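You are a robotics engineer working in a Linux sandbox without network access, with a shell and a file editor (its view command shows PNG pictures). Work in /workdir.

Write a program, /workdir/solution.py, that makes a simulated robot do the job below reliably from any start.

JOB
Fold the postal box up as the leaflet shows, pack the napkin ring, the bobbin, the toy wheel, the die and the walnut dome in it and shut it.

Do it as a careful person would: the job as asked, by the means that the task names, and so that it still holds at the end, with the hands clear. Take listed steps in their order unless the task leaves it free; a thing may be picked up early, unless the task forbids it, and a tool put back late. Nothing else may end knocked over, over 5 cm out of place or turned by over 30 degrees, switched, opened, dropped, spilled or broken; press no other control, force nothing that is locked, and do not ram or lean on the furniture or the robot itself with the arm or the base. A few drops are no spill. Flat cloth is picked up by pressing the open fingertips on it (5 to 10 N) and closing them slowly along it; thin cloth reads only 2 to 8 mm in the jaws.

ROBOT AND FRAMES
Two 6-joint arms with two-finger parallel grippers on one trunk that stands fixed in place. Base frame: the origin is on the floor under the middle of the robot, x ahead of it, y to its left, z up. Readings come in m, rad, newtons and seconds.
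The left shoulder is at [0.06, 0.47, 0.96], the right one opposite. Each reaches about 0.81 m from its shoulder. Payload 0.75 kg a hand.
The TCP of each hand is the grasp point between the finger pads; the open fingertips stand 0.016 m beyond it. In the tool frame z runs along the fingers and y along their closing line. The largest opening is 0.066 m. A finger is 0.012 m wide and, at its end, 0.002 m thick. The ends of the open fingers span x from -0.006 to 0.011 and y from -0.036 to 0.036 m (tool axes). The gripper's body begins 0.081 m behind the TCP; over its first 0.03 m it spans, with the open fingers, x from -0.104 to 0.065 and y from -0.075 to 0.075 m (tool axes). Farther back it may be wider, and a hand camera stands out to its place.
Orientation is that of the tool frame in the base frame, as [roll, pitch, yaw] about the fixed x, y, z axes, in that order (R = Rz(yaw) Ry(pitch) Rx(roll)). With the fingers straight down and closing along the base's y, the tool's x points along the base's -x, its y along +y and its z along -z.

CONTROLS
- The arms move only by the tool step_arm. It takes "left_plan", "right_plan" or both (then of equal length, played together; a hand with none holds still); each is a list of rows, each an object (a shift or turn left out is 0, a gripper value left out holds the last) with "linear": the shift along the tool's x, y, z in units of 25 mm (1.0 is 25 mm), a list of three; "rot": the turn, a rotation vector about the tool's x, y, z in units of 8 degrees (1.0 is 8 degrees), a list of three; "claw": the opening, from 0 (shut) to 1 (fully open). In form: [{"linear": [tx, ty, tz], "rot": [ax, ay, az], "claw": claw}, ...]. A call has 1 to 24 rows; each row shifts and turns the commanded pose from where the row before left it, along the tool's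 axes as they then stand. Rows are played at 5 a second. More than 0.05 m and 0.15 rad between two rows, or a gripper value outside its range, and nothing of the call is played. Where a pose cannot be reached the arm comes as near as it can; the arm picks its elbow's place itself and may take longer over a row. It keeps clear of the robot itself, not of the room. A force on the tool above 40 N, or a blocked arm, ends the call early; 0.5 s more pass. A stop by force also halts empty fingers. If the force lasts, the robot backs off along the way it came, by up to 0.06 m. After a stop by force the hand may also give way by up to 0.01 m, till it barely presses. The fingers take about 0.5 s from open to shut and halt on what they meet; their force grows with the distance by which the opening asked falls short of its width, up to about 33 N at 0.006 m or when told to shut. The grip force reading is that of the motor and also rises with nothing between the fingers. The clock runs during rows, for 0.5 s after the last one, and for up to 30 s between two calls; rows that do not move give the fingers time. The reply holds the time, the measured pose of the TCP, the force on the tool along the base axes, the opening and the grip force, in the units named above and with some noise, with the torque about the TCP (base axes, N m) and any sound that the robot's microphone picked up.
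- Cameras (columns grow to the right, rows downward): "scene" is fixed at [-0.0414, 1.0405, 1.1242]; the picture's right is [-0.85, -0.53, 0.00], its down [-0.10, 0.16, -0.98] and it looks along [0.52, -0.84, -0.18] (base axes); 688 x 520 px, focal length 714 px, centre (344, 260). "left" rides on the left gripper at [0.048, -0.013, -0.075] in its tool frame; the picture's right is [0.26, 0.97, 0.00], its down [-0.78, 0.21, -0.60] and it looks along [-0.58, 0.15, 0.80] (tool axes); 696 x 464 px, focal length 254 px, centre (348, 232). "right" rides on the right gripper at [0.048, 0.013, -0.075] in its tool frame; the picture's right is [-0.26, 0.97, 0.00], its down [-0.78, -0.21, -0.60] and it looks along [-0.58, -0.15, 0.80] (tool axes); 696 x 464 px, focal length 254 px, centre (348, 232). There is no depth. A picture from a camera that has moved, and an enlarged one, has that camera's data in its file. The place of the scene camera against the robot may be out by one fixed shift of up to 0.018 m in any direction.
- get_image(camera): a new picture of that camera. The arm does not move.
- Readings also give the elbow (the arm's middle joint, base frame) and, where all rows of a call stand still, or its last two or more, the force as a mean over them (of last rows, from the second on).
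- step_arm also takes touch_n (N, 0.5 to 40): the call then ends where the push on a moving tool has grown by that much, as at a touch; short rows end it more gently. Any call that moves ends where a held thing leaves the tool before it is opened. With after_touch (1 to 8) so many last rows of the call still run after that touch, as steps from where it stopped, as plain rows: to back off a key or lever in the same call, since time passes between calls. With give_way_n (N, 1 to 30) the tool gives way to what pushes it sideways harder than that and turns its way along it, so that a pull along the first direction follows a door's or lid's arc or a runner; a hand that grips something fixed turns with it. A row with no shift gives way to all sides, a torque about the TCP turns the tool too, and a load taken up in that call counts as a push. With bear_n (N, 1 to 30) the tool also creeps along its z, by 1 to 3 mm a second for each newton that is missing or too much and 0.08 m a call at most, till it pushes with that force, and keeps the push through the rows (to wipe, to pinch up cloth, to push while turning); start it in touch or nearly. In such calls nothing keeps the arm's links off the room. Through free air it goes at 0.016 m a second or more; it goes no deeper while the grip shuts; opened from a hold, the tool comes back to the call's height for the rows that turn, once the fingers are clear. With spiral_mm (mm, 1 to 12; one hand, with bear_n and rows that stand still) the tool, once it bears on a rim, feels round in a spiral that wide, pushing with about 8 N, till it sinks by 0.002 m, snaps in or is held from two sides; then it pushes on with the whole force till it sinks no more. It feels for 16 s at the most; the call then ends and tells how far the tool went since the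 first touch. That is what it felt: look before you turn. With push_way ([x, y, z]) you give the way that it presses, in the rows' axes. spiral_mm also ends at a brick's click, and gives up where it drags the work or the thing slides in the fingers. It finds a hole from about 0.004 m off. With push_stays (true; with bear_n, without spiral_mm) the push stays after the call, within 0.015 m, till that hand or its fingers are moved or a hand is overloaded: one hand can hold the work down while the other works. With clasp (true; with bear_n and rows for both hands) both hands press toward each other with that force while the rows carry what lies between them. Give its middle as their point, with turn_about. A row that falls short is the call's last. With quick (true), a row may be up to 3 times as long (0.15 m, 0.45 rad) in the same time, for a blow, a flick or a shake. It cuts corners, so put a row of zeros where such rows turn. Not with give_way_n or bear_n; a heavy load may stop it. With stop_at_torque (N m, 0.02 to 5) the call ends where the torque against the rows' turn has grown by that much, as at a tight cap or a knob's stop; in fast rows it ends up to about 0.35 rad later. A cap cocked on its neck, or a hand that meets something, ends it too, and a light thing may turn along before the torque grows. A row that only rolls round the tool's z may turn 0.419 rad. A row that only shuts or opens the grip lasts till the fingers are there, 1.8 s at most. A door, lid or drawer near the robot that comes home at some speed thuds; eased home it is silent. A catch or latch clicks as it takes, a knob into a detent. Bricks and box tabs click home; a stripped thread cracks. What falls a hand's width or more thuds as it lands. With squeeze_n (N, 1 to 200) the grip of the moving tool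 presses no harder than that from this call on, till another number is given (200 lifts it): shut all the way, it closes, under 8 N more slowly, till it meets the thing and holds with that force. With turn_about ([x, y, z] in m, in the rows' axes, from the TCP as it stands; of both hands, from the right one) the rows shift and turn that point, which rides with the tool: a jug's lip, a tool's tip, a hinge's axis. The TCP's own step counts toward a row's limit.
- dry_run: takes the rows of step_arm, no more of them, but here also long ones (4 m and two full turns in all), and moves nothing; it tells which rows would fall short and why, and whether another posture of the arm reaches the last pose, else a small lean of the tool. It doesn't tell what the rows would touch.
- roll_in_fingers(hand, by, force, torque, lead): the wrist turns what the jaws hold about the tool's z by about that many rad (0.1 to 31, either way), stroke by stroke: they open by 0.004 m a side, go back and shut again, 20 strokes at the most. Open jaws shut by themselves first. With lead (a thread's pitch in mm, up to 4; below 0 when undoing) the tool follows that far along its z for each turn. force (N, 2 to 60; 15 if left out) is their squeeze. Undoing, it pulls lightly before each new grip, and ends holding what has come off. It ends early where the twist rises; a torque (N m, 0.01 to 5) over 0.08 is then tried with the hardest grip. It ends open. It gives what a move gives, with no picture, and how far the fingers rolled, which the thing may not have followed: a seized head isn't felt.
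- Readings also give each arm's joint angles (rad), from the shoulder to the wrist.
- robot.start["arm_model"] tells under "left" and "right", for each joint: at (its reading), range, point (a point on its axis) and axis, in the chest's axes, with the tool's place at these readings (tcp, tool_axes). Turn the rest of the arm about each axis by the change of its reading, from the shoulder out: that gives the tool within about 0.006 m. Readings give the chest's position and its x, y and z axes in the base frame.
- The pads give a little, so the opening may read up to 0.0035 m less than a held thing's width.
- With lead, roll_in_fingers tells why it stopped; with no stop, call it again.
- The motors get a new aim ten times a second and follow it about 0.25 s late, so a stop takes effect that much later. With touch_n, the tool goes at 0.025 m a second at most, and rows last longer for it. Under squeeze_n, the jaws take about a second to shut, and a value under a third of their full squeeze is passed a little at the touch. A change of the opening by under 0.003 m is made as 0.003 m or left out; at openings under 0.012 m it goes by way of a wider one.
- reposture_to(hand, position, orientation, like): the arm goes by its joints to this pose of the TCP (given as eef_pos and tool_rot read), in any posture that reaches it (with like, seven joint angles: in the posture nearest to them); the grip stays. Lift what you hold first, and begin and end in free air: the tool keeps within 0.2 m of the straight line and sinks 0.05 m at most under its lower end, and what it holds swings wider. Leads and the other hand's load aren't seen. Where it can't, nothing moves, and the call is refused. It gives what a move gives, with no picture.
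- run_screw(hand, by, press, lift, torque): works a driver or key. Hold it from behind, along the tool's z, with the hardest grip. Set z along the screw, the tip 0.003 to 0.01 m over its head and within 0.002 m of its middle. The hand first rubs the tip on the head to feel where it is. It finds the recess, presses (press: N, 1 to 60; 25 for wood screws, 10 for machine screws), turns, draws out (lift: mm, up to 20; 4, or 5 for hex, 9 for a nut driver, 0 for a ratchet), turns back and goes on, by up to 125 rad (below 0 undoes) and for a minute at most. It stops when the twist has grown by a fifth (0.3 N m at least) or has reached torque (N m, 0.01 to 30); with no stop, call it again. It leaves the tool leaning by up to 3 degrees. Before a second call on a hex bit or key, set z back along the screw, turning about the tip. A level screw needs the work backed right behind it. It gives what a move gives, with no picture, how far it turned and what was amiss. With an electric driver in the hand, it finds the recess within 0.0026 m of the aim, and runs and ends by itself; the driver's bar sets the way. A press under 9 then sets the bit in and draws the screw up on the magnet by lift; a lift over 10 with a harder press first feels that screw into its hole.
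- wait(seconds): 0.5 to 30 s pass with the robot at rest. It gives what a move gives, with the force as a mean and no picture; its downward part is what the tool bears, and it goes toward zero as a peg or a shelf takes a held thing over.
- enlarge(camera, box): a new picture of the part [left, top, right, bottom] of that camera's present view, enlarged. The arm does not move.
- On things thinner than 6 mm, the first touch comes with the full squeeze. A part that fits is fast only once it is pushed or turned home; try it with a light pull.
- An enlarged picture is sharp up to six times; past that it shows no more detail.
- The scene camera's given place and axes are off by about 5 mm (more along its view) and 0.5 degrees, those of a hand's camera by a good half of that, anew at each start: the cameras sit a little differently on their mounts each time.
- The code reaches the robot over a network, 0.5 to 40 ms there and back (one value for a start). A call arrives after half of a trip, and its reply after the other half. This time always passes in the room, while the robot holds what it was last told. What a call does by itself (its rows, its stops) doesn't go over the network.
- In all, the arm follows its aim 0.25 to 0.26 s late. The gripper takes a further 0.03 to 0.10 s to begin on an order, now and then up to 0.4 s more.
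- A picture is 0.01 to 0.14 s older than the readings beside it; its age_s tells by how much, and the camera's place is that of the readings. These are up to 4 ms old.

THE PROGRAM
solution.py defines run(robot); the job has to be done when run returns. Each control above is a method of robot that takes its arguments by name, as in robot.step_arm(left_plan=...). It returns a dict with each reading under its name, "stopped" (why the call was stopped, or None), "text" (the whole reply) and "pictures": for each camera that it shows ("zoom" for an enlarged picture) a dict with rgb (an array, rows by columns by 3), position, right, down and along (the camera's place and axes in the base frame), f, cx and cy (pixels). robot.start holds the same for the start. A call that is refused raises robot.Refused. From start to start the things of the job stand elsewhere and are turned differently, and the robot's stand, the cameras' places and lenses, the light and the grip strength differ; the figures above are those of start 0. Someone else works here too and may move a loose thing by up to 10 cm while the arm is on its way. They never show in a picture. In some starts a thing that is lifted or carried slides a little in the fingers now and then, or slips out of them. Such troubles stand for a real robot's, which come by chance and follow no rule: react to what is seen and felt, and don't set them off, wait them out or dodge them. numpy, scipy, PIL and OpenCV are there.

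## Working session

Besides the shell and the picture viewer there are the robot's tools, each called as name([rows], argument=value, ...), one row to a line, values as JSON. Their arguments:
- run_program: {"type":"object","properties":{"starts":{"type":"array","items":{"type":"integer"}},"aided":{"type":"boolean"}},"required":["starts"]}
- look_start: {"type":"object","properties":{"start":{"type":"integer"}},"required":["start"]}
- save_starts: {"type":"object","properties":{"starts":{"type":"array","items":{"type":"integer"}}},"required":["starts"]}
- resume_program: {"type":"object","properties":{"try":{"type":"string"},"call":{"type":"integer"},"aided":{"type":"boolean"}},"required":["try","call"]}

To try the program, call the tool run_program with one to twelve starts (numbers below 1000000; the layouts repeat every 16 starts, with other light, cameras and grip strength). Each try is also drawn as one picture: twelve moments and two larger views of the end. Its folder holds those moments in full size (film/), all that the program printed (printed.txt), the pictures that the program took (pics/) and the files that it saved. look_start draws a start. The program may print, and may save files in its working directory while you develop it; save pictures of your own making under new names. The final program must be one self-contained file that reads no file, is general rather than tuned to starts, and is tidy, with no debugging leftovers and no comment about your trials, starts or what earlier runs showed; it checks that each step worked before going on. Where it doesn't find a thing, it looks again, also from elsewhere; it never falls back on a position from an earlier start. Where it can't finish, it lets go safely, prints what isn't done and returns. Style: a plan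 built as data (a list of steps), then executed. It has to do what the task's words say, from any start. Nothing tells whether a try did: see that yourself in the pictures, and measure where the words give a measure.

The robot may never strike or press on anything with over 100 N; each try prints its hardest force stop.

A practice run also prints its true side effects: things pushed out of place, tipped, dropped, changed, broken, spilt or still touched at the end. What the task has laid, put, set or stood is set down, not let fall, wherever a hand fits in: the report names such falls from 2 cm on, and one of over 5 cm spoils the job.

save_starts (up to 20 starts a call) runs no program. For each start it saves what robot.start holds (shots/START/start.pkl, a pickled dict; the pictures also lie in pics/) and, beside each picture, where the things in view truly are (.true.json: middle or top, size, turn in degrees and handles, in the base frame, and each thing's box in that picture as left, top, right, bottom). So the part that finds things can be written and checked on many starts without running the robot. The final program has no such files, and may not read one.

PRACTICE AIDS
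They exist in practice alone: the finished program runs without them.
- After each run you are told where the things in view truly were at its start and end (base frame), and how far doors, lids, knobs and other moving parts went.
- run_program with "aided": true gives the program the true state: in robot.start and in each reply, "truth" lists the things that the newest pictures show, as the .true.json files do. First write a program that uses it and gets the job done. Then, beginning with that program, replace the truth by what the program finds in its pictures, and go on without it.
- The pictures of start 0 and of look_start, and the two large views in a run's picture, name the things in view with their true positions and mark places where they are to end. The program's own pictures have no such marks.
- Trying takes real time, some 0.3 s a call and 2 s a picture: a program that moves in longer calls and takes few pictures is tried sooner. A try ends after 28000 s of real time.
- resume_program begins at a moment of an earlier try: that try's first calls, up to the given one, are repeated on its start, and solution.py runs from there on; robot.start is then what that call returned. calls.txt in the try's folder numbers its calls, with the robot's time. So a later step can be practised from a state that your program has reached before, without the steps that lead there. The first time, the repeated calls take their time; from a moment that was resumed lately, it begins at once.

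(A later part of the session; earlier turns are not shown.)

```bash
cd /workdir; cat src/j_two.py src/k_items.py
```

```text
# ---------------------------------------------------------------- steps for two hands
# The card springs back harder than the box is heavy, so one hand pins the box while the other works.

def pins(spots, solids, for_fingers):
    """Ways to pin the box with shut fingertips at one of these points (mm)."""
    ways = []
    for spot, lean, side, yaw in product(spots, (0, 12, 22, 32, 41), range(0, 360, 30), range(0, 360, 90)):
        if lean or side < 90:
            at = np.array(spot) * MM + UP * 4.8 * MM * sin(lean)
            pose = tool_at(at, leaning(lean * DEG, level(side * DEG)), level((side + yaw) * DEG), 0, 4 * MM)
            way = Way([raised(pose, 0.06), pose], (lean / 60) ** 2, [at * [1, 1, 0]])
            if way.room(solids, for_fingers) > 0:
                ways.append(way)
    return ways


def pin(world, way, force, shove=np.zeros(3)):
    arm = world.arms[way.hand]
    world.travel(arm.hand, world.to_base(way.pose(0)))
    world.look(arm.hand)
    pose = world.to_base(way.pose(1))
    arm.move([raised(pose, 10 * MM)], step=12 * MM, free=True)
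    arm.settle(*raised(pose, 7 * MM)[:2], tries=1)
    arm.move([pose], step=4 * MM, rest=0)
    arm.bear(pose, force)
    note(world, arm, "pin")
    if arm.force[2] < 0.5 * force or arm.pose()[0][2] < pose[0][2] - 8 * MM:
        raise Failed("the box is not pinned")


def unpin(world, way, away):
    arm = world.arms[way.hand]
    p, R = arm.pose(arm.goal)
    away = box_frame(world.place)[1] @ away
    arm.move([(p + UP * 0.015, R), (p + UP * 0.06 + away * 0.02, R), (p + UP * 0.075 + away * 0.07, R)], step=20 * MM)


class Lock:
    """Sweep the front wall up with the outer fingertip and roll the inner wall over the ears with the inner."""

    tries = 4
    what = "lock the front wall"
    WALLS = ["front wall", "wall top", "inner wall"]

    def done(self, world):
        return bend(world.angles, "front wall") > 78 and bend(world.angles, "inner wall") > 166

    def result(self, angles):
        return {**angles, **dict.fromkeys([*self.WALLS, "right front ear", "left front ear"], 90 * DEG)}

    @staticmethod
    def path(jaws, start, tilt):
        """Poses that come down, sweep the wall up, hook the inner wall and roll it over."""
        def hooked(angle, height):
            inner = np.array([-5 - 26 * sin(angle) + 1.5 * cos(angle), 43 + 26 * cos(angle) + 1.5 * sin(angle)])
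            across, rise = (1, height) - inner
            return jaws.outer(max(np.arctan2(rise, across) / DEG, tilt), np.hypot(across, rise), 1, height)

        first = max(3, start - 18)
        clear = 34 * cos(first) + 19, max(4, 34 * sin(first))
        sweep = np.linspace(first, 90, 13)
        return ([jaws.outer(tilt, 66, clear[0] + 4, clear[1] + 46), jaws.outer(tilt, 66, *clear)],
                [jaws.outer(tilt, 66, 34 * cos(a) + sin(a), 34 * sin(a) + 1.5 * cos(a)) for a in sweep], sweep,
                [jaws.outer(tilt, 42, 1, 34)] + [hooked(a, 34) for a in (62, 75, 88, 100)],
                [hooked(a, h) for a, h in ((112, 30), (124, 26), (136, 22), (148, 19), (160, 17), (172, 15.5))])

    def ways(self, angles):
        solids = panel_solids(angles, 8 * MM)
        holders = pins([(0, 0, 1.5), (-20, 0, 1.5)], solids, panel_solids(angles, 4 * MM))
        ways = []
        for tilt, flip, lean in product((-45, -37), (1, -1), range(-36, 37, 9)):
            jaws = Jaws("front wall", angles, 0, flip, lean)
            down, sweep, _, hook, roll = self.path(jaws, bend(angles, "front wall"), tilt)
            way = Way([*down, sweep[0], sweep[-1], hook[-1], roll[2], roll[-1], raised(roll[-1], 0.06)],
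                      (lean / 50) ** 2 + (tilt + 45) / 40, [jaws.at], jaws=jaws, tilt=tilt)
            if way.room(solids) > 0:
                ways.append(way.held_by("front", holders, 5))
        return ways

    def do(self, world, way):
        arm, jaws = world.arms[way.hand], way.jaws

        def path():
            down, sweep, angles, hook, roll = self.path(jaws, bend(world.angles, "front wall"), way.tilt)
            return [[world.to_base(pose) for pose in part] for part in (down, sweep, hook, roll)], angles

        world.travel(arm.hand, path()[0][0][0])
        pin(world, way.holder, 25)
        world.look(arm.hand, self.WALLS)
        (down, sweep, hook, roll), angles = path()
        inwards = -box_frame(world.place)[1] @ jaws.out
        arm.move([raised(down[1], 8 * MM)], free=True)
        arm.move([down[1]], free=True)
        arm.push(sweep, [10 * min(1, k / 3) * (inwards * sin(a) + UP * cos(a)) for k, a in enumerate(angles)], jaws.flip)
        note(world, arm, "swept", 2)
        arm.insist(sweep[-1], 10 * inwards, jaws.flip)
        note(world, arm, "upright", 2)
        arm.push(hook, [np.interp(k, (1, 4), (10, 3)) * inwards - np.interp(k, (1, 4), (0, 10)) * UP
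                        for k in range(len(hook))], 0, squeeze_n=200)
        note(world, arm, "hooked", 2)
        unpin(world, way.holder, -X_)
        for k, pose in enumerate(roll):
            arm.push([pose], [np.interp(k, (0, 5), (10, 4)) * -UP], 0)
            note(world, arm, "rolled", 2)
        arm.grip(0)
        note(world, arm, "squeezed", 2)
        arm.grip(26 * MM)
        p, R = arm.pose()
        arm.move([(p + UP * 0.085, R)], step=12 * MM)
        world.angles = self.result(world.angles)
        world.disturbed(8 * MM, 3 * DEG)
        world.inspect(arm.hand, self.WALLS)
        world.rest(way.holder.hand)


class Lift:
    """Take the lid by its flap and lift it till its end stays off the table."""

    tries = 3
    what = "lift the lid"

    def done(self, world):
        return bend(world.angles, "back wall") > 15

    def result(self, angles):
        return {**angles, "back wall": 24 * DEG}

    @staticmethod
    def pose(angles, back, along, flip, lean, out=15.0, opening=0.0):
        lag = np.interp(back, (20, 50), (0, 14))
        E, t = panel_frames({**angles, "back wall": back * DEG})["lid flap"]
        at = E @ (-292.4 - out, along, 0) * MM + t
        R = turn(Y_ * -lag * DEG) @ axes(E[:, 0], flip * E[:, 2]) @ turn(Y_ * lean * DEG)
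        return at - R @ TIP, R, opening * MM

    def ways(self, angles):
        solids, start = panel_solids(angles, 8 * MM), bend(angles, "back wall")
        holders, ways = pins([(0, 0, 1.5), (25, 0, 1.5)], solids, panel_solids(angles, 4 * MM)), []
        for top, along, flip, lean in product((50, 42), (0, 25, -25), (1, -1), (0, 12, -12, 24, -24)):
            grip = along, flip, lean
            way = Way([self.pose(angles, start, *grip, 65, 30), *(self.pose(angles, b, *grip) for b in (start, 25, top)),
                       self.pose(angles, 25, *grip, 65, 30)],
                      (lean / 45) ** 2 + abs(along) / 200 + (50 - top) / 40, [(-0.08, 0, 0)], grip=grip, top=top)
            if way.room(panel_solids(angles, 8 * MM)) > 0:
                ways.append(way.held_by("back", holders))
        return ways

    def do(self, world, way):
        arm = world.arms[way.hand]

        def at(back, *more):
            return world.to_base(self.pose(world.angles, back, *way.grip, *more))

        start = bend(world.angles, "back wall")
        world.travel(arm.hand, at(start, 65, 30))
        pin(world, way.holder, 20)
        world.look(arm.hand, ["lid flap"])
        arm.move([at(start, 42, 30)], free=True)
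        arm.move([at(start, 15, 30)], free=True)
        arm.grip(0, squeeze_n=200)
        note(world, arm, "grip", 2)
        if not 0.8 * MM < arm.width < 4.5 * MM:
            raise Failed("the flap is not in the fingers")
        arm.move([at(back) for back in np.linspace(start, way.top, 14)[1:]], step=15 * MM)
        note(world, arm, "top", 2)
        rest = springs_back("back wall", way.top - 4)
        arm.move([at(back) for back in np.linspace(way.top, rest, 6)[1:]], step=20 * MM)
        arm.grip(30 * MM)
        arm.move([at(rest, 65, 30)], step=12 * MM)
        unpin(world, way.holder, X_)
        world.angles = {**world.angles, "back wall": rest * DEG}
        world.disturbed()
        world.inspect(arm.hand, ["back wall", "lid", "lid flap"])


class Swing:
    """Push the lid from behind with shut fingertips: till the back wall stands, or on till the box is shut."""

    tries = 3

    def __init__(self, shut):
        self.shut = shut
        self.what = "shut the lid" if shut else "raise the back wall"

    def done(self, world):
        back, lid = bend(world.angles, "back wall"), bend(world.angles, "lid")
        return back + lid > 174 if self.shut else back > 38

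    def result(self, angles):
        return {**angles, "back wall": (90 if self.shut else 46) * DEG, "lid": 90 * DEG * self.shut}

    @staticmethod
    def pose(back, lid, flip, side, lean, off=0.0):
        """The pose that holds the lid at these angles, or stays so many mm behind it."""
        E, t = panel_frames({"back wall": back * DEG, "lid": lid * DEG})["lid"]
        lean = np.interp(back + lid, (90, 180), (lean, 8))
        slope = min(lean - (11.5 if flip < 0 else 20), 90 - back - lid)
        at = E @ (-292.4, 0, -1.5) * MM + t + (28 * np.array([sin(slope), 0, -cos(slope)]) - off * X_) * MM
        R = turn(X_ * side * DEG) @ axes(leaning(lean * DEG, -X_), flip * Y_)
        return at - R @ (TIP - X_ * flip * 4.8 * MM * np.interp(back + lid, (150, 180), (1, 0))), R, 6 * MM

    def course(self, angles):
        """The back wall's and the lid's angles along the way."""
        back, lid = bend(angles, "back wall"), bend(angles, "lid")
        rising = np.linspace((back, lid), (88, max(lid, 11) + 30 * (lid > 20)), int((88 - back) / 5) + 2)
        return np.vstack([rising, np.linspace(rising[-1], (88, 92), 17)[1:]]) if self.shut else rising

    def ways(self, angles):
        course, ways = self.course(angles), []
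        held = course[course.sum(1) <= 136]
        passed = [solid for back, lid in held[::-4] for solid in panel_solids(
            {**angles, "back wall": back * DEG, "lid": lid * DEG}, 10 * MM)]
        spots = [(83.2, v, 44.5) for v in (0, 35, -35)] if self.shut else [(0, 0, 1.5), (25, 0, 1.5)]
        holders = pins(spots, passed, panel_solids(angles, 4 * MM, Lock.WALLS + NAMES[1:7] if self.shut else ()))
        for flip, side, lean in product((1, -1), (0, 15, -15, 28, -28), (34, 24, 14)[self.shut:][:2]):
            hand = flip, side, lean
            first = self.pose(*course[0], *hand, 15)
            poses = [raised(first, 0.05), first, *(self.pose(*step, *hand) for step in held[::-4][::-1])]
            upto = len(poses)
            poses += [self.pose(*step, *hand) for step in course[len(held):][::-4][::-1]]
            cost = (side / 55) ** 2 + (lean < (20 if self.shut else 30)) * 0.15 + (flip > 0) * 0.1
            way = Way(poses, cost, [(-0.08, 0, 0), (0.08, 0, 0)], figures=hand)
            if way.room(panel_solids(angles, 6 * MM)) > 0:
                ways.append(way.held_by("back", holders, upto))
        return ways

    def do(self, world, way):
        arm = world.arms[way.hand]

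        def at(step, off=0.0):
            return world.to_base(self.pose(*step, *way.figures, off))

        world.travel(arm.hand, raised(at(self.course(world.angles)[0], 15), 0.05))
        pin(world, way.holder, 22)
        world.look(arm.hand, ["back wall", "lid"])
        course = self.course(world.angles)
        held, free = course[course.sum(1) <= 136], course[course.sum(1) > 136]
        arm.move([at(course[0], 15)], step=10 * MM, free=True)
        for part in np.array_split(held, 3):
            arm.move([at(step) for step in part], step=18 * MM, rest=0)
            note(world, arm, f"swing {part[-1].round()}", 2)
        if self.shut:
            unpin(world, way.holder, X_)
            for part in np.array_split(free, 4):
                arm.move([at(step) for step in part], step=10 * MM, rest=0)
                note(world, arm, f"swing {part[-1].round()}", 2)
            arm.bear(at((88, 92)), 14)
            note(world, arm, "pressed", 2)
            arm.move([raised(at((88, 92)), 0.09)])
        else:
            back = np.linspace(held[-1], (44, 0), 9)[1:]
            arm.move([at(step) for step in back] + [at(back[-1], 15), raised(at(back[-1], 15), 0.05)], step=20 * MM)
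            unpin(world, way.holder, X_)
        world.angles = self.result(world.angles)
        world.disturbed()
        world.inspect(arm.hand, ["back wall", "lid"])


# ---------------------------------------------------------------- carrying the things

GRIPS = {"napkin ring": (15, 7), "bobbin": (28, 10), "toy wheel": (12, 5), "die": (17, 7),
         "walnut dome": (10, 3)}                                # height of the hold and the tips' way past it, mm
LEANS = (0, 12, -12, 24, -24, 34, -34, 43, -43)
YAWS = np.arange(0, 360, 15) * DEG
OVER_THINGS, OVER_WALLS = 40 * MM, 52 * MM


def holding(name, at, lean, yaws, floor=TABLE):
    """Tool poses that hold a thing standing at a place, closing along each of the yaws."""
    R = box_frame(np.outer(yaws, UP))[1] @ axes(-UP, X_) @ turn(Y_ * lean * DEG)
    height, past = np.array(GRIPS[name]) * MM
    return np.asarray(at)[..., None, :2] @ np.eye(2, 3) + UP * (floor + height) + R @ (UP * past - TIP), R


def hold_scores(world, hand, name, at, lean, yaws, opening, floor=TABLE):
    """How well a hand can hold a thing at a place, at each yaw; 1 is ample."""
    p, R = holding(name, at, lean, yaws, floor)
    p, R = np.stack([p, p + UP * 0.06], 1), np.stack([R, R], 1)
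    q = world.arms[hand].joints_for(p, R)
    score = np.minimum(joint_margin(q) / 0.12, 1.3)
    i = np.flatnonzero(score > 0)
    if len(i):
        solids = world.obstacles(hand, but=name, arms=False, thick=HALF)
        gaps = [distance(placed(BODY, p[i], R[i]), solids) / 0.02, distance(fingers_at(p[i], R[i], opening), solids) / 0.006,
                (distance(link_points(hand, q[i], p[i], R[i]), solids) - 0.035) / 0.02,
                (placed(CORNERS, p[i], R[i])[..., 2] - TABLE) / 0.02]
        score[i] = np.min([score[i], *(gap.min((1, 2)) for gap in gaps)], 0)
    return score - (lean / 75) ** 2


def pick_yaws(world, name):
    return wrap(world.items[name][2] + np.arange(4) * np.pi / 2) if name == "die" else YAWS


def picks(world, name, at=None):
    """The best score and yaw of each hand and lean that can pick a thing up."""
    found, yaws = {}, pick_yaws(world, name) if at is None else YAWS
    for hand, lean in product(HANDS, LEANS):
        score = hold_scores(world, hand, name, world.items[name] if at is None else at, lean, yaws,
                            min(OPEN, ITEMS[name][0] * MM + 0.022))
        if score.max() > 0:
            found[hand, lean] = score, yaws
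    return found


def transport(world, name, options, to, floor=TABLE):
    """The best (score, hand, lean, yaw at the thing, yaw at the place) to bring a thing to a place."""
    best = (0, None)
    for (hand, lean), (first, yaws) in options.items():
        if first.max() > best[0]:
            second = hold_scores(world, hand, name, to, lean, YAWS, ITEMS[name][0] * MM + 0.008, floor)
            arm = world.arms[hand]
            qa, qb = (np.nan_to_num(arm.joints_for(*holding(name, at, lean, y)))
                      for at, y in ((world.items[name], yaws), (to, YAWS)))
            score = np.minimum(first[:, None], second) - 0.06 * np.abs(qa[:, None] - qb).max(2)
            score -= 0.01 * np.abs(qa - arm.goal).max(1)[:, None]
            i, j = np.unravel_index(score.argmax(), score.shape)
            if score[i, j] > best[0]:
                best = score[i, j], hand, lean, yaws[i], YAWS[j]
    return best if best[1] else None


def carry(world, name, to, slot=None):
    """Bring a thing to a place on the table, or to a slot in the box."""
    width, floor = ITEMS[name][0] * MM, TABLE + 2 * HALF * (slot is not None)

    def pose(at, yaw, level_of, up=0.0):
        p, R = holding(name, at, lean, [yaw], level_of)
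        return p[0] + UP * up, R[0]

    for _ in range(4):
        choice = transport(world, name, picks(world, name), to, floor)
        if choice is None:
            raise Failed(f"no hand can bring the {name} there")
        _, hand, lean, yaw, last_yaw = choice
        arm, was, wide = world.arms[hand], world.items[name].copy(), min(OPEN, width + 0.022)
        world.rest(HANDS[hand == "left"])
        world.travel(hand, (*pose(was, yaw, TABLE, 0.06), OPEN))
        world.spot(hand, name)
        if np.linalg.norm((world.items[name] - was)[:2]) < 12 * MM:
            break
    else:
        raise Failed(f"the {name} does not stay put")
    at = world.items[name]
    if name == "die":
        yaw += wrap(4 * (at[2] - yaw)) / 4
    arm.move([(*pose(at, yaw, TABLE, 0.03), wide)], free=True)
    arm.move([pose(at, yaw, TABLE)], free=True)
    arm.grip(0, squeeze_n=18)
    note(world, arm, "took " + name, 2)
    if abs(arm.width - width + 1.5 * MM) > 6 * MM:
        raise Failed(f"the {name} is not in the fingers")
    held, low = arm.width, arm.pose()[0][2] - pose(at, yaw, TABLE)[0][2]

    def check():
        if arm.width < held - 5 * MM:
            world.lost(name, arm.tip())
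            raise Failed(f"the {name} slipped out")

    arm.move([pose(at, yaw, TABLE, OVER_THINGS + low)], step=10 * MM)
    check()
    high = OVER_WALLS if slot is not None or bend(world.angles, "right side") > 10 else OVER_THINGS
    world.ferry(hand, name, pose(to, last_yaw, TABLE, high + low), high + low)
    check()
    if slot is not None:
        heading = world.place[2]
        world.look(hand)
        to, last_yaw = world.to_base((np.r_[slot, 0], np.eye(3)))[0], last_yaw + world.place[2] - heading
    arm.move([pose(to, last_yaw, floor, 12 * MM + low)], free=True)
    arm.move([pose(to, last_yaw, floor, low - MM)], step=3 * MM)
    check()
    arm.grip(min(OPEN, held + 0.009), squeeze_n=200)
    arm.move([pose(to, last_yaw, floor, 0.07)], step=10 * MM)
    note(world, arm, "left " + name, 2)
    world.items[name] = np.r_[to[:2], at[2] + last_yaw - yaw]
    if slot is not None:
        world.packed[name] = world.items.pop(name)
    return hand


class Pack:
    """Set a thing down in the box. The things stand in two rows, and the fingers close across the rows."""

    tries = 4
    ROWS = {"napkin ring": (-32, 0), "bobbin": (-32, 45), "toy wheel": (32, -25), "die": (-32, -45),
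            "walnut dome": (32, 25)}

    def __init__(self, name):
        self.name, self.what = name, f"pack the {name}"

    def done(self, world):
        return self.name in world.packed

    def result(self, angles):
        return angles

    def ways(self, angles):
        ways = []
        for quarter, flip, lean in product(range(4), (0, np.pi), LEANS):
            yaw = quarter * np.pi / 2
            shift = np.sign(holding("die", (0, 0), lean, [yaw + flip])[1][0, :, 2] * abs(lean)) @ np.diag([1, 1, 0])
            shift = level(yaw + np.pi / 2) * (shift @ level(yaw + np.pi / 2)) * min(abs(lean) / 4, 6)
            slots = {name: (level(yaw) * a + level(yaw + np.pi / 2) * b + shift - 2 * X_)[:2] * MM
                     for name, (a, b) in self.ROWS.items()}
            poses = [(*(part[0] for part in holding(name, slot, lean, [yaw + flip], HALF)), (ITEMS[name][0] + 8) * MM)
                     for name, slot in slots.items()]
            way = Way(poses + [raised(poses[0], 0.06)], (lean / 50) ** 2, [(0, 0, 0)], slots=slots)
            if way.room(panel_solids(angles, 10 * MM), panel_solids(angles, HALF)) > 0:
                ways.append(way)
        return ways

    def do(self, world, way, planner):
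        world.slots = world.slots if world.packed else way.slots
        slot = world.slots[self.name]
        to = world.to_base((np.r_[slot, 0], np.eye(3)))[0]

        def onward(name):
            choice = transport(world, name, picks(world, name), to, TABLE + 2 * HALF)
            return choice[0] if choice else -1

        if onward(self.name) < ENOUGH / 2:
            planner.park(self.name, [planner.ground()], onward)
        carry(world, self.name, to, slot)
```

```bash
cd /workdir; cat src/l_plan.py; cat dev/lib.py dev/stand.py dev/o.sh; nproc; free -g
```

```text
# ---------------------------------------------------------------- where the box has to lie for each step

ENOUGH = 0.15                                                   # the least score at which a way is taken


def fitness(way, hand, places, world, solids):
    """How well a hand can go a way with the box at each place; 1 is ample room in the joints and all round."""
    t, B = box_frame(places)
    fit = np.full(len(places), -1.0)
    wrists = placed(way.p - 0.2 * way.R[..., 2], t, B) - shoulder(hand)
    i = np.flatnonzero((wrists ** 2).sum(2).max(1) < 0.602 ** 2)
    if len(i):
        p, R = placed(way.p, t[i], B[i]), B[i, None] @ way.R
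        q = inverse(hand, p, R)
        fit[i] = np.minimum(joint_margin(q) / 0.12, -distance(placed(way.support, t[i], B[i]), [world.table]).max(1) / 0.012)
        p, R, q, i = (part[fit[i] > 0] for part in (p, R, q, i))
    if len(i):
        gaps = np.minimum(distance(placed(way.outline, t[i], B[i]), solids).min(1),
                          distance(link_points(hand, q, p, R), solids).min((1, 2)) - 0.035)
        fit[i] = np.minimum(fit[i], gaps / 0.015)
    return np.minimum(fit, 1.3) - way.cost


def best_ways(ways, places, world, solids):
    """For each place the best score, and the numbers of that way, of its hand and of its holder."""
    front = int(level(world.place[2]) @ (shoulder("right") - shoulder("left")) > 0)
    best, choice, holding_scores = np.full(len(places), -1.0), np.zeros((len(places), 3), int), None
    for k in np.argsort([way.cost for way in ways]):
        way = ways[k]
        for h in {None: (0, 1), "front": (front,), "back": (1 - front,)}[way.role]:
            i = np.flatnonzero(best < 1.3 - way.cost)
            score, holder = fitness(way, HANDS[h], places[i], world, solids), np.zeros(len(i), int)
            if way.role:
                if not len(way.holders):
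                    continue
                if holding_scores is None:
                    holding_scores = np.array([fitness(other, HANDS[1 - h], places, world, solids)
                                               for other in way.all_holders])
                scores = holding_scores[way.holders][:, i]
                score, holder = np.minimum(score, scores.max(0)) + 0.01 * score, way.holders[scores.argmax(0)]
            better = score > best[i]
            best[i[better]] = score[better]
            choice[i[better]] = np.column_stack([0 * holder + k, 0 * holder + h, holder])[better]
    return best, choice


def chosen(ways, choice):
    way = ways[choice[0]]
    way.hand = HANDS[choice[1]]
    if way.role:
        way.holder = way.all_holders[choice[2]]
        way.holder.hand = HANDS[1 - choice[1]]
    return way


def card_points(angles):
    """Points along the card's cut edges and over its panels, box frame."""
    frames = panel_frames(angles)
    grid = np.array(list(product(np.arange(-320, 180, 30), np.arange(-120, 121, 30)))) * MM
    return np.vstack([place_edges(frames, UP, slice(None, None, 5))[0]] + [
        grid[inside(PANELS[name]["poly"], grid)] @ R[:, :2].T + t for name, (R, t) in frames.items()])


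def lying(angles, places, world):
    """How well the card lies at each place: clear of what stands round it, its base on the table."""
    t, B = box_frame(places)
    base = np.c_[PANELS["base"]["poly"], np.zeros(4)]
    return np.minimum(distance(placed(card_points(angles), t, B), world.fixed).min(1) / 0.012,
                      -distance(placed(base, t, B), [world.table]).max(1) / 0.01)


class Planner:
    """Chooses a place of the box for each step, gets it there, and clears the things out of its way."""

    def __init__(self, world):
        self.world, self.known, self.tables = world, {}, {}
        centre, axes_of, half, _ = world.table
        along, across = (np.arange(-size + 0.08, size - 0.08, step) for size, step in zip(half, (0.025, 0.015)))
        spots = centre[:2] + np.array(list(product(along, across))) @ axes_of[:2, :2].T
        square = np.arctan2(*axes_of[1::-1, 0])
        square += np.pi * (abs(wrap(square - world.place[2])) > np.pi / 2)
        headings = {round(wrap(square + a * DEG - world.place[2]) / (4 * DEG)) for a in (-10, 0, 10)} | {0}
        places = np.array([(*spot, world.place[2] + k * 4 * DEG) for spot in spots for k in headings])
        near = np.min([np.linalg.norm(places[:, :2] - shoulder(hand)[:2], axis=1) for hand in HANDS], 0) < 0.7
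        closed = {name: 90 * DEG for name in NAMES[1:]}
        self.places = places[near & (lying(closed, places, world) > 0.5)]

    def ways(self, step, angles):
        key = type(step), step.what if not isinstance(step, Pack) else "", *(round(a / (6 * DEG)) for a in angles.values())
            self.known[key] = step.ways(angles)

    def table(self, step, angles):
        """The step's score and way at each of the places."""
        key = "pack" if isinstance(step, Pack) else step
        if key not in self.tables:
            ways, lies = self.ways(step, angles), lying(angles, self.places, self.world)
            score, choice = np.full(len(lies), -1.0), np.zeros((len(lies), 3), int)
            score[lies > 0], choice[lies > 0] = best_ways(ways, self.places[lies > 0], self.world, self.world.fixed)
            self.tables[key] = ways, angles, np.minimum(score, lies), choice
        return self.tables[key]

    def route(self, steps):
        """For each step a place of the box, the way that suits there, and the card's angles."""
        world, places = self.world, np.vstack([self.world.place, self.places])
        apart = np.linalg.norm(places[:, None, :2] - places[:, :2], axis=2)
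        spin = np.abs(wrap(places[:, None, 2] - places[:, 2]))
        moving = np.where(spin <= 1.8 * apart, 1 + 2 * apart + spin, 50) * (1 - np.eye(len(places)))
        angles, stages, go_on = world.angles, [], len(steps)
        for k, step in enumerate(steps):
            ways, planned, score, choice = self.table(step, angles)
            here = (-1.0, (0, 0, 0))
            if k <= go_on:
                ways_here = self.ways(step, angles) if k == 0 else ways
                here = [part[0] for part in best_ways(ways_here, places[:1], world, world.fixed)]
                go_on = k if here[0] < ENOUGH else go_on
            score = np.r_[here[0], score]
            stages.append((np.where(score > ENOUGH, (1.3 - score) ** 3, 20 - score), [ways_here, ways],
                           np.vstack([here[1], choice]), angles))
            angles = step.result(angles)
        value, moves = np.zeros(len(places)), []
        for step, (cost, *_) in zip(steps[::-1], stages[::-1]):
            loaded = 1 + 3 * (bool(world.packed) or any(isinstance(s, Pack) for s in steps[:steps.index(step)]))
            total = moving * loaded + (cost + value)
            value = total.min(1)
            moves.append(total.argmin(1))
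        at, route = 0, []
        for move, (cost, ways, choice, angles) in zip(moves[::-1], stages):
            at = move[at]
            route.append((places[at], ways[int(at > 0)], choice[at], angles, cost[at]))
        return route

    def taken(self, route):
        """The table's ground that the card and the low parts of the hands need along a route."""
        pts, last = [], self.world.place
        for place, ways, choice, angles, _ in route:
            way, card = chosen(ways, choice), card_points(angles)
            hands = np.vstack([w.outline for w in ([way, way.holder] if way.role else [way])])
            pts.append(placed(hands[hands[:, 2] < 0.045], *box_frame(place)))
            between = np.linspace(last, place, int(np.linalg.norm((place - last)[:2]) / 0.02) + 2)
            pts += list(placed(card[card[:, 2] < 0.04], *box_frame(between)))
            last = place
        return cKDTree(np.vstack(pts)[:, :2])

    def ground(self):
        """The table's ground that the card takes up where it lies."""
        card = card_points(self.world.angles)
        return cKDTree(placed(card[card[:, 2] < 0.04], *box_frame(self.world.place))[:, :2])

    def park(self, name, grounds, then=None):
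        """Stand a thing where it is off the first of these grounds that leaves room, handy for a later place."""
        world = self.world
        centre, axes_of, half, _ = world.table
        spots = centre[:2] + np.array(list(product(*(np.arange(0.035 - h, h - 0.035, 0.015) for h in half[:2])))) @ axes_of[:2, :2].T
        others = np.array([at[:2] for other, at in world.items.items() if other != name] + [(9, 9)])
        room = np.minimum(np.linalg.norm(spots[:, None] - others, axis=2).min(1) - 0.065,
                          distance(np.c_[spots, np.full(len(spots), TABLE + 0.02)], world.fixed) - 0.045)
        options, was = picks(world, name), world.items[name]
        for ground in grounds:
            free = spots[(room > 0) & (ground.query(spots)[0] > 0.042)]
            ease = np.zeros(len(free))
            for hand, lean in options:
                reach = joint_margin(inverse(hand, *holding(name, free, lean, YAWS[::2]))[..., None, :]).max(1, initial=0)
                ease = np.maximum(ease, np.minimum(reach / 0.12, 1) - (lean / 75) ** 2)
            handy = np.min([np.linalg.norm(free - shoulder(hand)[:2], axis=1) for hand in HANDS], 0)
            merit = np.where(ease > ENOUGH, ease - 4 * np.maximum(handy, 0.55) - np.linalg.norm(free - was[:2], axis=1), -9)
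            best = None
            for k in np.argsort(-merit)[:40]:
                if merit[k] > -9 and (best is None or best[0] < 0.9):
                    choice = transport(world, name, options, free[k])
                    if choice:
                        world.items[name] = np.r_[free[k], was[2] + choice[4] - choice[3]]
                        onward = then(name) if then else 1
                        world.items[name] = was
                        if best is None or min(choice[0] + 0.5, onward + 0.5) > best[0]:
                            best = min(choice[0] + 0.5, onward + 0.5), free[k]
            if best:
                return carry(world, name, best[1])
        raise Failed(f"there is no room to stand the {name}")

    def drag(self, to):
        """Press both fingertips on the card and slide it to a place, or as far that way as one hand can."""
        world, ways = self.world, []
        start, walls = world.place.copy(), panel_solids(world.angles, 5 * MM)
        held = [item_solid(name, np.r_[world.point_in_box(np.r_[at[:2], 0])[:2]], HALF) for name, at in world.packed.items()]
        spots = [(u, v) for u in (0, 35, -35) for v in (0, 35, -35)]
        spots += [(-180, 0), (-240, 0)] * (bend(world.angles, "back wall") < 3)
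        for (u, v), yaw, lean, opening in product(spots, range(0, 360, 45), (0, 15, -15, 30, -30, 42, -42), (56, 8)):
            if opening > 8 or held:
                R = axes(-UP, level(yaw * DEG)) @ turn(Y_ * lean * DEG)
                at = np.array([u, v, 1.5 + 4.8 * abs(sin(lean))]) * MM
                pose = at - R @ TIP, R, opening * MM
                tips = [at * [1, 1, 0] + s * R[:, 1] * opening * MM / 2 for s in (1, -1)]
                way = Way([raised(pose, 0.06), pose], (lean / 60) ** 2 + np.hypot(u + 40, v) / 900 + (opening < 56) / 4, tips)
                if way.room(walls, walls + held) > 0:
                    ways.append(way)
        across = world.table[1][:2, 1]
        sideways = np.r_[across * ((to - start)[:2] @ across), 0]
        for corner in (to, start + sideways, to - sideways):
            path = np.linspace(start, corner, 7)
            lies = lying(world.angles, path, world)
            if lies.min() > min(lies[0], lies[-1], 0.6) - 0.2 and np.linalg.norm((corner - start)[:2]) > 0.01:
                break
        else:
            path = np.linspace(start, to, 7)
        solids = world.fixed + [item_solid(*item) for item in world.items.items()]
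        scores = np.array([[np.minimum.accumulate(fitness(way, hand, path, world, solids)) for hand in HANDS] for way in ways])
        merit = np.where(scores > ENOUGH, scores + np.arange(7), -1)[..., 1:]
        k, h, far = np.unravel_index(merit.argmax(), merit.shape)
        if merit.max() < 0:
            raise Failed("no hand can slide the box")
        way, arm = ways[k], world.arms[HANDS[h]]
        world.rest(HANDS[1 - h])
        world.travel(arm.hand, world.to_base(way.pose(0)))
        world.look(arm.hand)
        if np.linalg.norm((world.place - start)[:2]) > 0.025:
            return
        start, end = world.place.copy(), path[far + 1]
        pose = world.to_base(way.pose(1))
        arm.move([raised(pose, 10 * MM)], step=12 * MM, free=True)
        arm.move([pose], step=4 * MM, rest=0)
        arm.bear(pose, 14)
        first, length = arm.tip(), np.linalg.norm((end - start)[:2])
        pull = np.r_[unit((end - start)[:2]), 0] * 5
        for part in np.array_split(np.linspace(start, end, int(length / 0.012) + 5)[1:], int(length / 0.06) + 1):
            arm.press([(t + B @ way.p[1], B @ way.R[1]) for t, B in zip(*box_frame(part))], 14, step=14 * MM, shove=pull)
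            note(world, arm, "drag")
        share = (arm.tip() - first)[:2] @ (end - start)[:2] / length ** 2
        p, R = arm.pose()
        arm.move([(p + UP * 0.015, R), (p + UP * 0.08, R, OPEN)], step=15 * MM)
        world.shift(start + (end - start) * np.clip(share, 0, 1.1))
        world.disturbed(4 * MM + 0.05 * length, 3 * DEG)
        world.inspect(arm.hand)

    def prepare(self, steps):
        """Make the first of these steps possible, and give the way to do it."""
        world = self.world
        for _ in range(14):
            route = self.route(steps)
            place, ways, choice, _, cost = route[0]
            report(world, route)
            if cost > 10:
                raise Failed("there is no place for the box where the hands can do this")
            now = self.taken(route[:1])
            in_way = [name for name, at in world.items.items() if now.query(at[:2])[0] < 0.03]
            if in_way:
                name = max(in_way, key=lambda n: max((score.max() for score, _ in picks(world, n).values()), default=0))
                self.park(name, [self.taken(route), now])
            elif (place != world.place).any():
                self.drag(place)
            else:
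                return chosen(ways, choice)
        raise Failed("the box could not be brought into place")
import sys,pickle,glob,json,time
for f in sorted(glob.glob('/workdir/src/[a-y]_*.py')): exec(compile(open(f).read(),f,'exec'))
np.set_printoptions(linewidth=200,suppress=True)
def start_of(n):
    s=pickle.load(open(f'/workdir/shots/{n}/start.pkl','rb')); T={}
    for f in glob.glob(f'/workdir/shots/{n}/pics/*.true.json'):
        for t in json.load(open(f))['things']: T[t['name']]=t
    return s,T
"""stand-ins from the truth, for offline work"""
from lib import *
def room_from_truth(w,T):
    square=abs(T['postal box']['yaw'])>160
    a=(90 if square else 45)*DEG; B=turn(UP*a)
    s0,s1,d0,d1=(-.72,.36,.41,.89) if square else (-.53,.55,.225,.705)
    o=np.zeros(3)
    w.table=block((s0,-d1,.5),(s1,-d0,1),B)
    L=T.get('leaflet') or (dict(centre=[.805,-.185],yaw=-90) if square else dict(centre=[.42,-.425],yaw=-135))
    y=(L['yaw']+180)*DEG; A=turn(UP*y); foot=np.r_[L['centre'][:2],TABLE]+A[:,1]*.0965
    w.fixed=list(ROBOT)+[block((-2,-d1-1,0),(2,-d1,3),B),block((s1+.01,-d1,0),(s1+1,-d0,TABLE+.11),B),block((-.21,-.15,0),(.21,0,.31),A@turn(X_*32*DEG),foot)]
    w.items={k:np.r_[T[k]['centre'][:2],T[k]['yaw']*DEG] for k in ITEMS}
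    t=T['postal box']; w.place[:]=*t['centre'][:2],wrap((t['yaw']-90)*DEG)
def offline(n):
    s,T=start_of(n)
    class R: start=s
    w=World(R); room_from_truth(w,T); return w
#!/bin/bash
# o.sh run [exclude-regex]
for f in /workdir/runs/$1*/out.txt; do echo "== $f"; grep -Ev "look [lr].*good (1.00|0.9)${2:+|$2}" $f | sed -E 's/ [rl] tips//; s/\. /  /g; s/\.\]/]/g; s/  +/ /g; s/\[ /[/g; s/ \]/]/g' | cut -c1-${W:-150}; done
2
               total        used        free      shared  buff/cache   available
Mem:               3           0           3           0           0           3
Swap:              0           0           0
```

```bash
cd /workdir; ls runs | tail -12; grep MARK runs/065_start0*/out.txt; dev/o.sh 067 'route|look|doubt' | head -60
```

```text
063_start0
063_start1
063_start11
063_start13
063_start5
063_start8
064_start1
065_start0
065_start1
066_start0
067_start1
067_start5
MARK 7 16s 8s  [0] fold the right side to 24 degrees
MARK 75 129s 89s  [1] fold the right side to 55 degrees
MARK 107 181s 119s  [2] fold the right side to 84 degrees
MARK 130 213s 142s  [3] fold the left side to 24 degrees
MARK 163 273s 177s  [4] fold the left side to 55 degrees
MARK 186 314s 202s  [5] fold the left side to 84 degrees
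MARK 224 378s 240s  [6] end
== /workdir/runs/067_start1/out.txt
left 0.9791666666666666
right 1.0
 T 3 {box: (0.262, -0.194, 30.0, 0), napkin ring: (0.415, 0.015, 0.754, 0), bobbin: (0.496, 0.049, 0.756, 0), toy wheel: (0.463, -0.054, 0.75, 0), die
MARK 7 15s 8s [0] fold the right side to 24 degrees
 T 12 {napkin ring: (0.511, -0.003, 0.754, 0)}
 18 took napkin ring: [309.2 57.5 11.3] [328.9 22.6 11.7] lag [-3.9 0 -3.8] F [-3 -1 2] w 40.1/0.0 sq 16
 25 left napkin ring: [285.7 -150 75.2] [238.2 -162.1 75.7] lag [2.4 0.3 2.3] F [-0 0 -3] w 49.0/49.1 sq 0
 T 27 {napkin ring: (0.568, -0.196, 0.754, 0)}
 30 took toy wheel: [261.2 25.3 2.6] [223 15.5 2.7] lag [1.8 -0.8 3] F [-0 -1 3] w 39.4/0.0 sq 16
 37 left toy wheel: [-133 -152.8 78] [-133 -201.3 78] lag [-0.7 0 -2.4] F [-0 1 -4] w 48.5/48.4 sq 0
 T 40 {toy wheel: (0.231, -0.416, 0.75, 0)}
 43 took bobbin: [331.8 106.9 18.2] [331.6 76.2 18.3] lag [-1.1 -1 -0] F [-3 -2 1] w 30.7/0.0 sq 17
 49 left bobbin: [346.3 -157.1 86.4] [318 -184.8 86.7] lag [0.8 1 1.6] F [-1 -0 -2] w 39.6/39.7 sq 0
 T 51 {bobbin: (0.63, -0.176, 0.756, 0)}
 54 took walnut dome: [326.7 -50.9 9.7] [317 -88 9.5] lag [-3.5 -2.4 -3.5] F [-1 -0 2] w 38.4/0.0 sq 17
 60 left walnut dome: [351.6 -78.4 75.5] [338.9 -124 75.4] lag [-0.5 0.4 0.6] F [3 1 -2] w 47.3/47.4 sq 0
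Trying to fold the right side to 24 degrees: there is no room to stand the die.
 T 65 {walnut dome: (0.609, -0.114, 0.754, 0)}
Trying to fold the right side to 24 degrees: there is no room to stand the die.
Trying to fold the right side to 24 degrees: there is no room to stand the die.
Traceback (most recent call last):
 File "/workdir/dev/rig.py", line 99, in go
 OPT['step']=k; OPT['level']=levels.get(k,1); mark(w,k,plan[k].what); carry_out(w,P,plan[k:])
 ~~~~~~~~~^^^^^^^^^^^^^^
 File "/workdir/src/m_run.py", line 40, in carry_out
 world.find_box()
 ~~~~~~~~~~~~~~^^
 File "/workdir/dev/rig.py", line 70, in find_box
 if OPT['fails']>OPT.get('maxfails',2): raise SystemExit
 ^^^^^^^^^^^^^^^^
SystemExit
== /workdir/runs/067_start5/out.txt
left 0.9583333333333334
right 0.9791666666666666
 T 3 {box: (0.314, -0.273, 40.0, 0), napkin ring: (0.455, 0.01, 0.754, 0), bobbin: (0.572, -0.046, 0.756, 0), toy wheel: (0.501, -0.078, 0.75, 0), die
MARK 7 16s 8s [0] fold the right side to 24 degrees
 16 down: [-0.8 127 -1.5] [0.1 61.6 1.5] lag [0.3 1.1 0.8] F [-6 -3 27] w 65.5/66.0 sq 0
 18 pry 1 59.0: [-0.4 125.6 2.2] [0 66.6 1.1] lag [0.2 0 1.3] F [1 6 23] w 59.0/52.5 sq 15
 19 pry 9 58.2: [0.1 124.5 9.7] [0.4 66.6 1.1] lag [-0.2 -0.1 1.6] F [0 6 24] w 58.5/49.4 sq 16
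 20 pry 18 57.8: [0.3 121.2 18.8] [0.5 66.6 1.6] lag [-0.4 0.3 1.4] F [-4 5 31] w 57.3/49.4 sq 12
 21 pry 27 55.3: [0.4 116.2 26.6] [0.6 66.5 1.9] lag [-0.4 0 1.3] F [-8 5 27] w 55.5/46.3 sq 7
 22 pry 36 52.9: [0.7 103 27.6] [0.7 66.9 2.2] lag [-0.6 3.2 3.9] F [-6 1 25] w 44.2/46.3 sq 0
 T 27 {right side: 20, right back ear: -1, box: (0.312, -0.27, 40.0, 0)}
 36 down: [-0.8 125.3 -1.5] [-0.5 60 1.3] lag [0.6 0.9 0.9] F [-8 -4 28] w 65.3/66.0 sq 0
 38 pry 1 59.0: [-0.5 124.3 1.5] [0.1 65.3 0.9] lag [0.2 -0.2 1.8] F [-2 6 25] w 59.0/50.3 sq 9
 39 pry 9 57.3: [0 122.2 9.4] [0.6 65.5 1] lag [-0.3 -0.3 1.7] F [-3 5 25] w 57.3/50.3 sq 9
 40 pry 18 54.4: [0.2 117.3 17.5] [0.7 65.3 1.5] lag [-0.4 -0.2 1.6] F [-6 4 32] w 54.5/47.2 sq 6
 41 pry 27 50.8: [0.7 113 24.7] [0.9 65.4 1.4] lag [-0.7 -1.3 1.4] F [-13 6 30] w 53.0/44.1 sq 12
 42 roll 38 94 38.0: [1 103.5 30.2] [1.5 67.7 1.8] lag [-1.2 -4.8 -0.5] F [-11 9 27] w 45.7/38.0 sq 10
 T 48 {right side: 76, right back ear: -22, box: (0.311, -0.266, 40.0, 0)}
MARK 48 98s 55s [1] fold the right lid wing to 50 degrees
 T 53 {right side: 75}
 56 took napkin ring: [306.5 123.9 4.5] [268.8 110.3 4.5] lag [0.8 -0.3 2.1] F [-0 -2 3] w 40.0/0.0 sq 16
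 62 left napkin ring: [320.1 189.2 73.7] [279.9 161.3 73.3] lag [-0.5 -1.8 3.2] F [-0 0 -2] w 49.0/49.0 sq 0
 T 67 {right side: 74, right back ear: -19, napkin ring: (0.43, 0.066, 0.754, 0)}
 70 took toy wheel: [273.3 36.8 1.7] [256.6 1.2 1.9] lag [2.3 1.9 3.8] F [-2 0 1] w 39.3/0.0 sq 19
 76 left toy wheel: [205.6 173 72.3] [185 129.3 72.3] lag [0.9 -1.1 3.3] F [-1 -1 -3] w 48.3/48.3 sq 0
 T 78 {right side: 72, toy wheel: (0.364, -0.024, 0.75, 0)}
 81 took walnut dome: [269.2 -59.2 4.6] [244.6 -88.3 4.7] lag [-0.5 2.8 0.9] F [-2 0 1] w 38.2/0.0 sq 18
```

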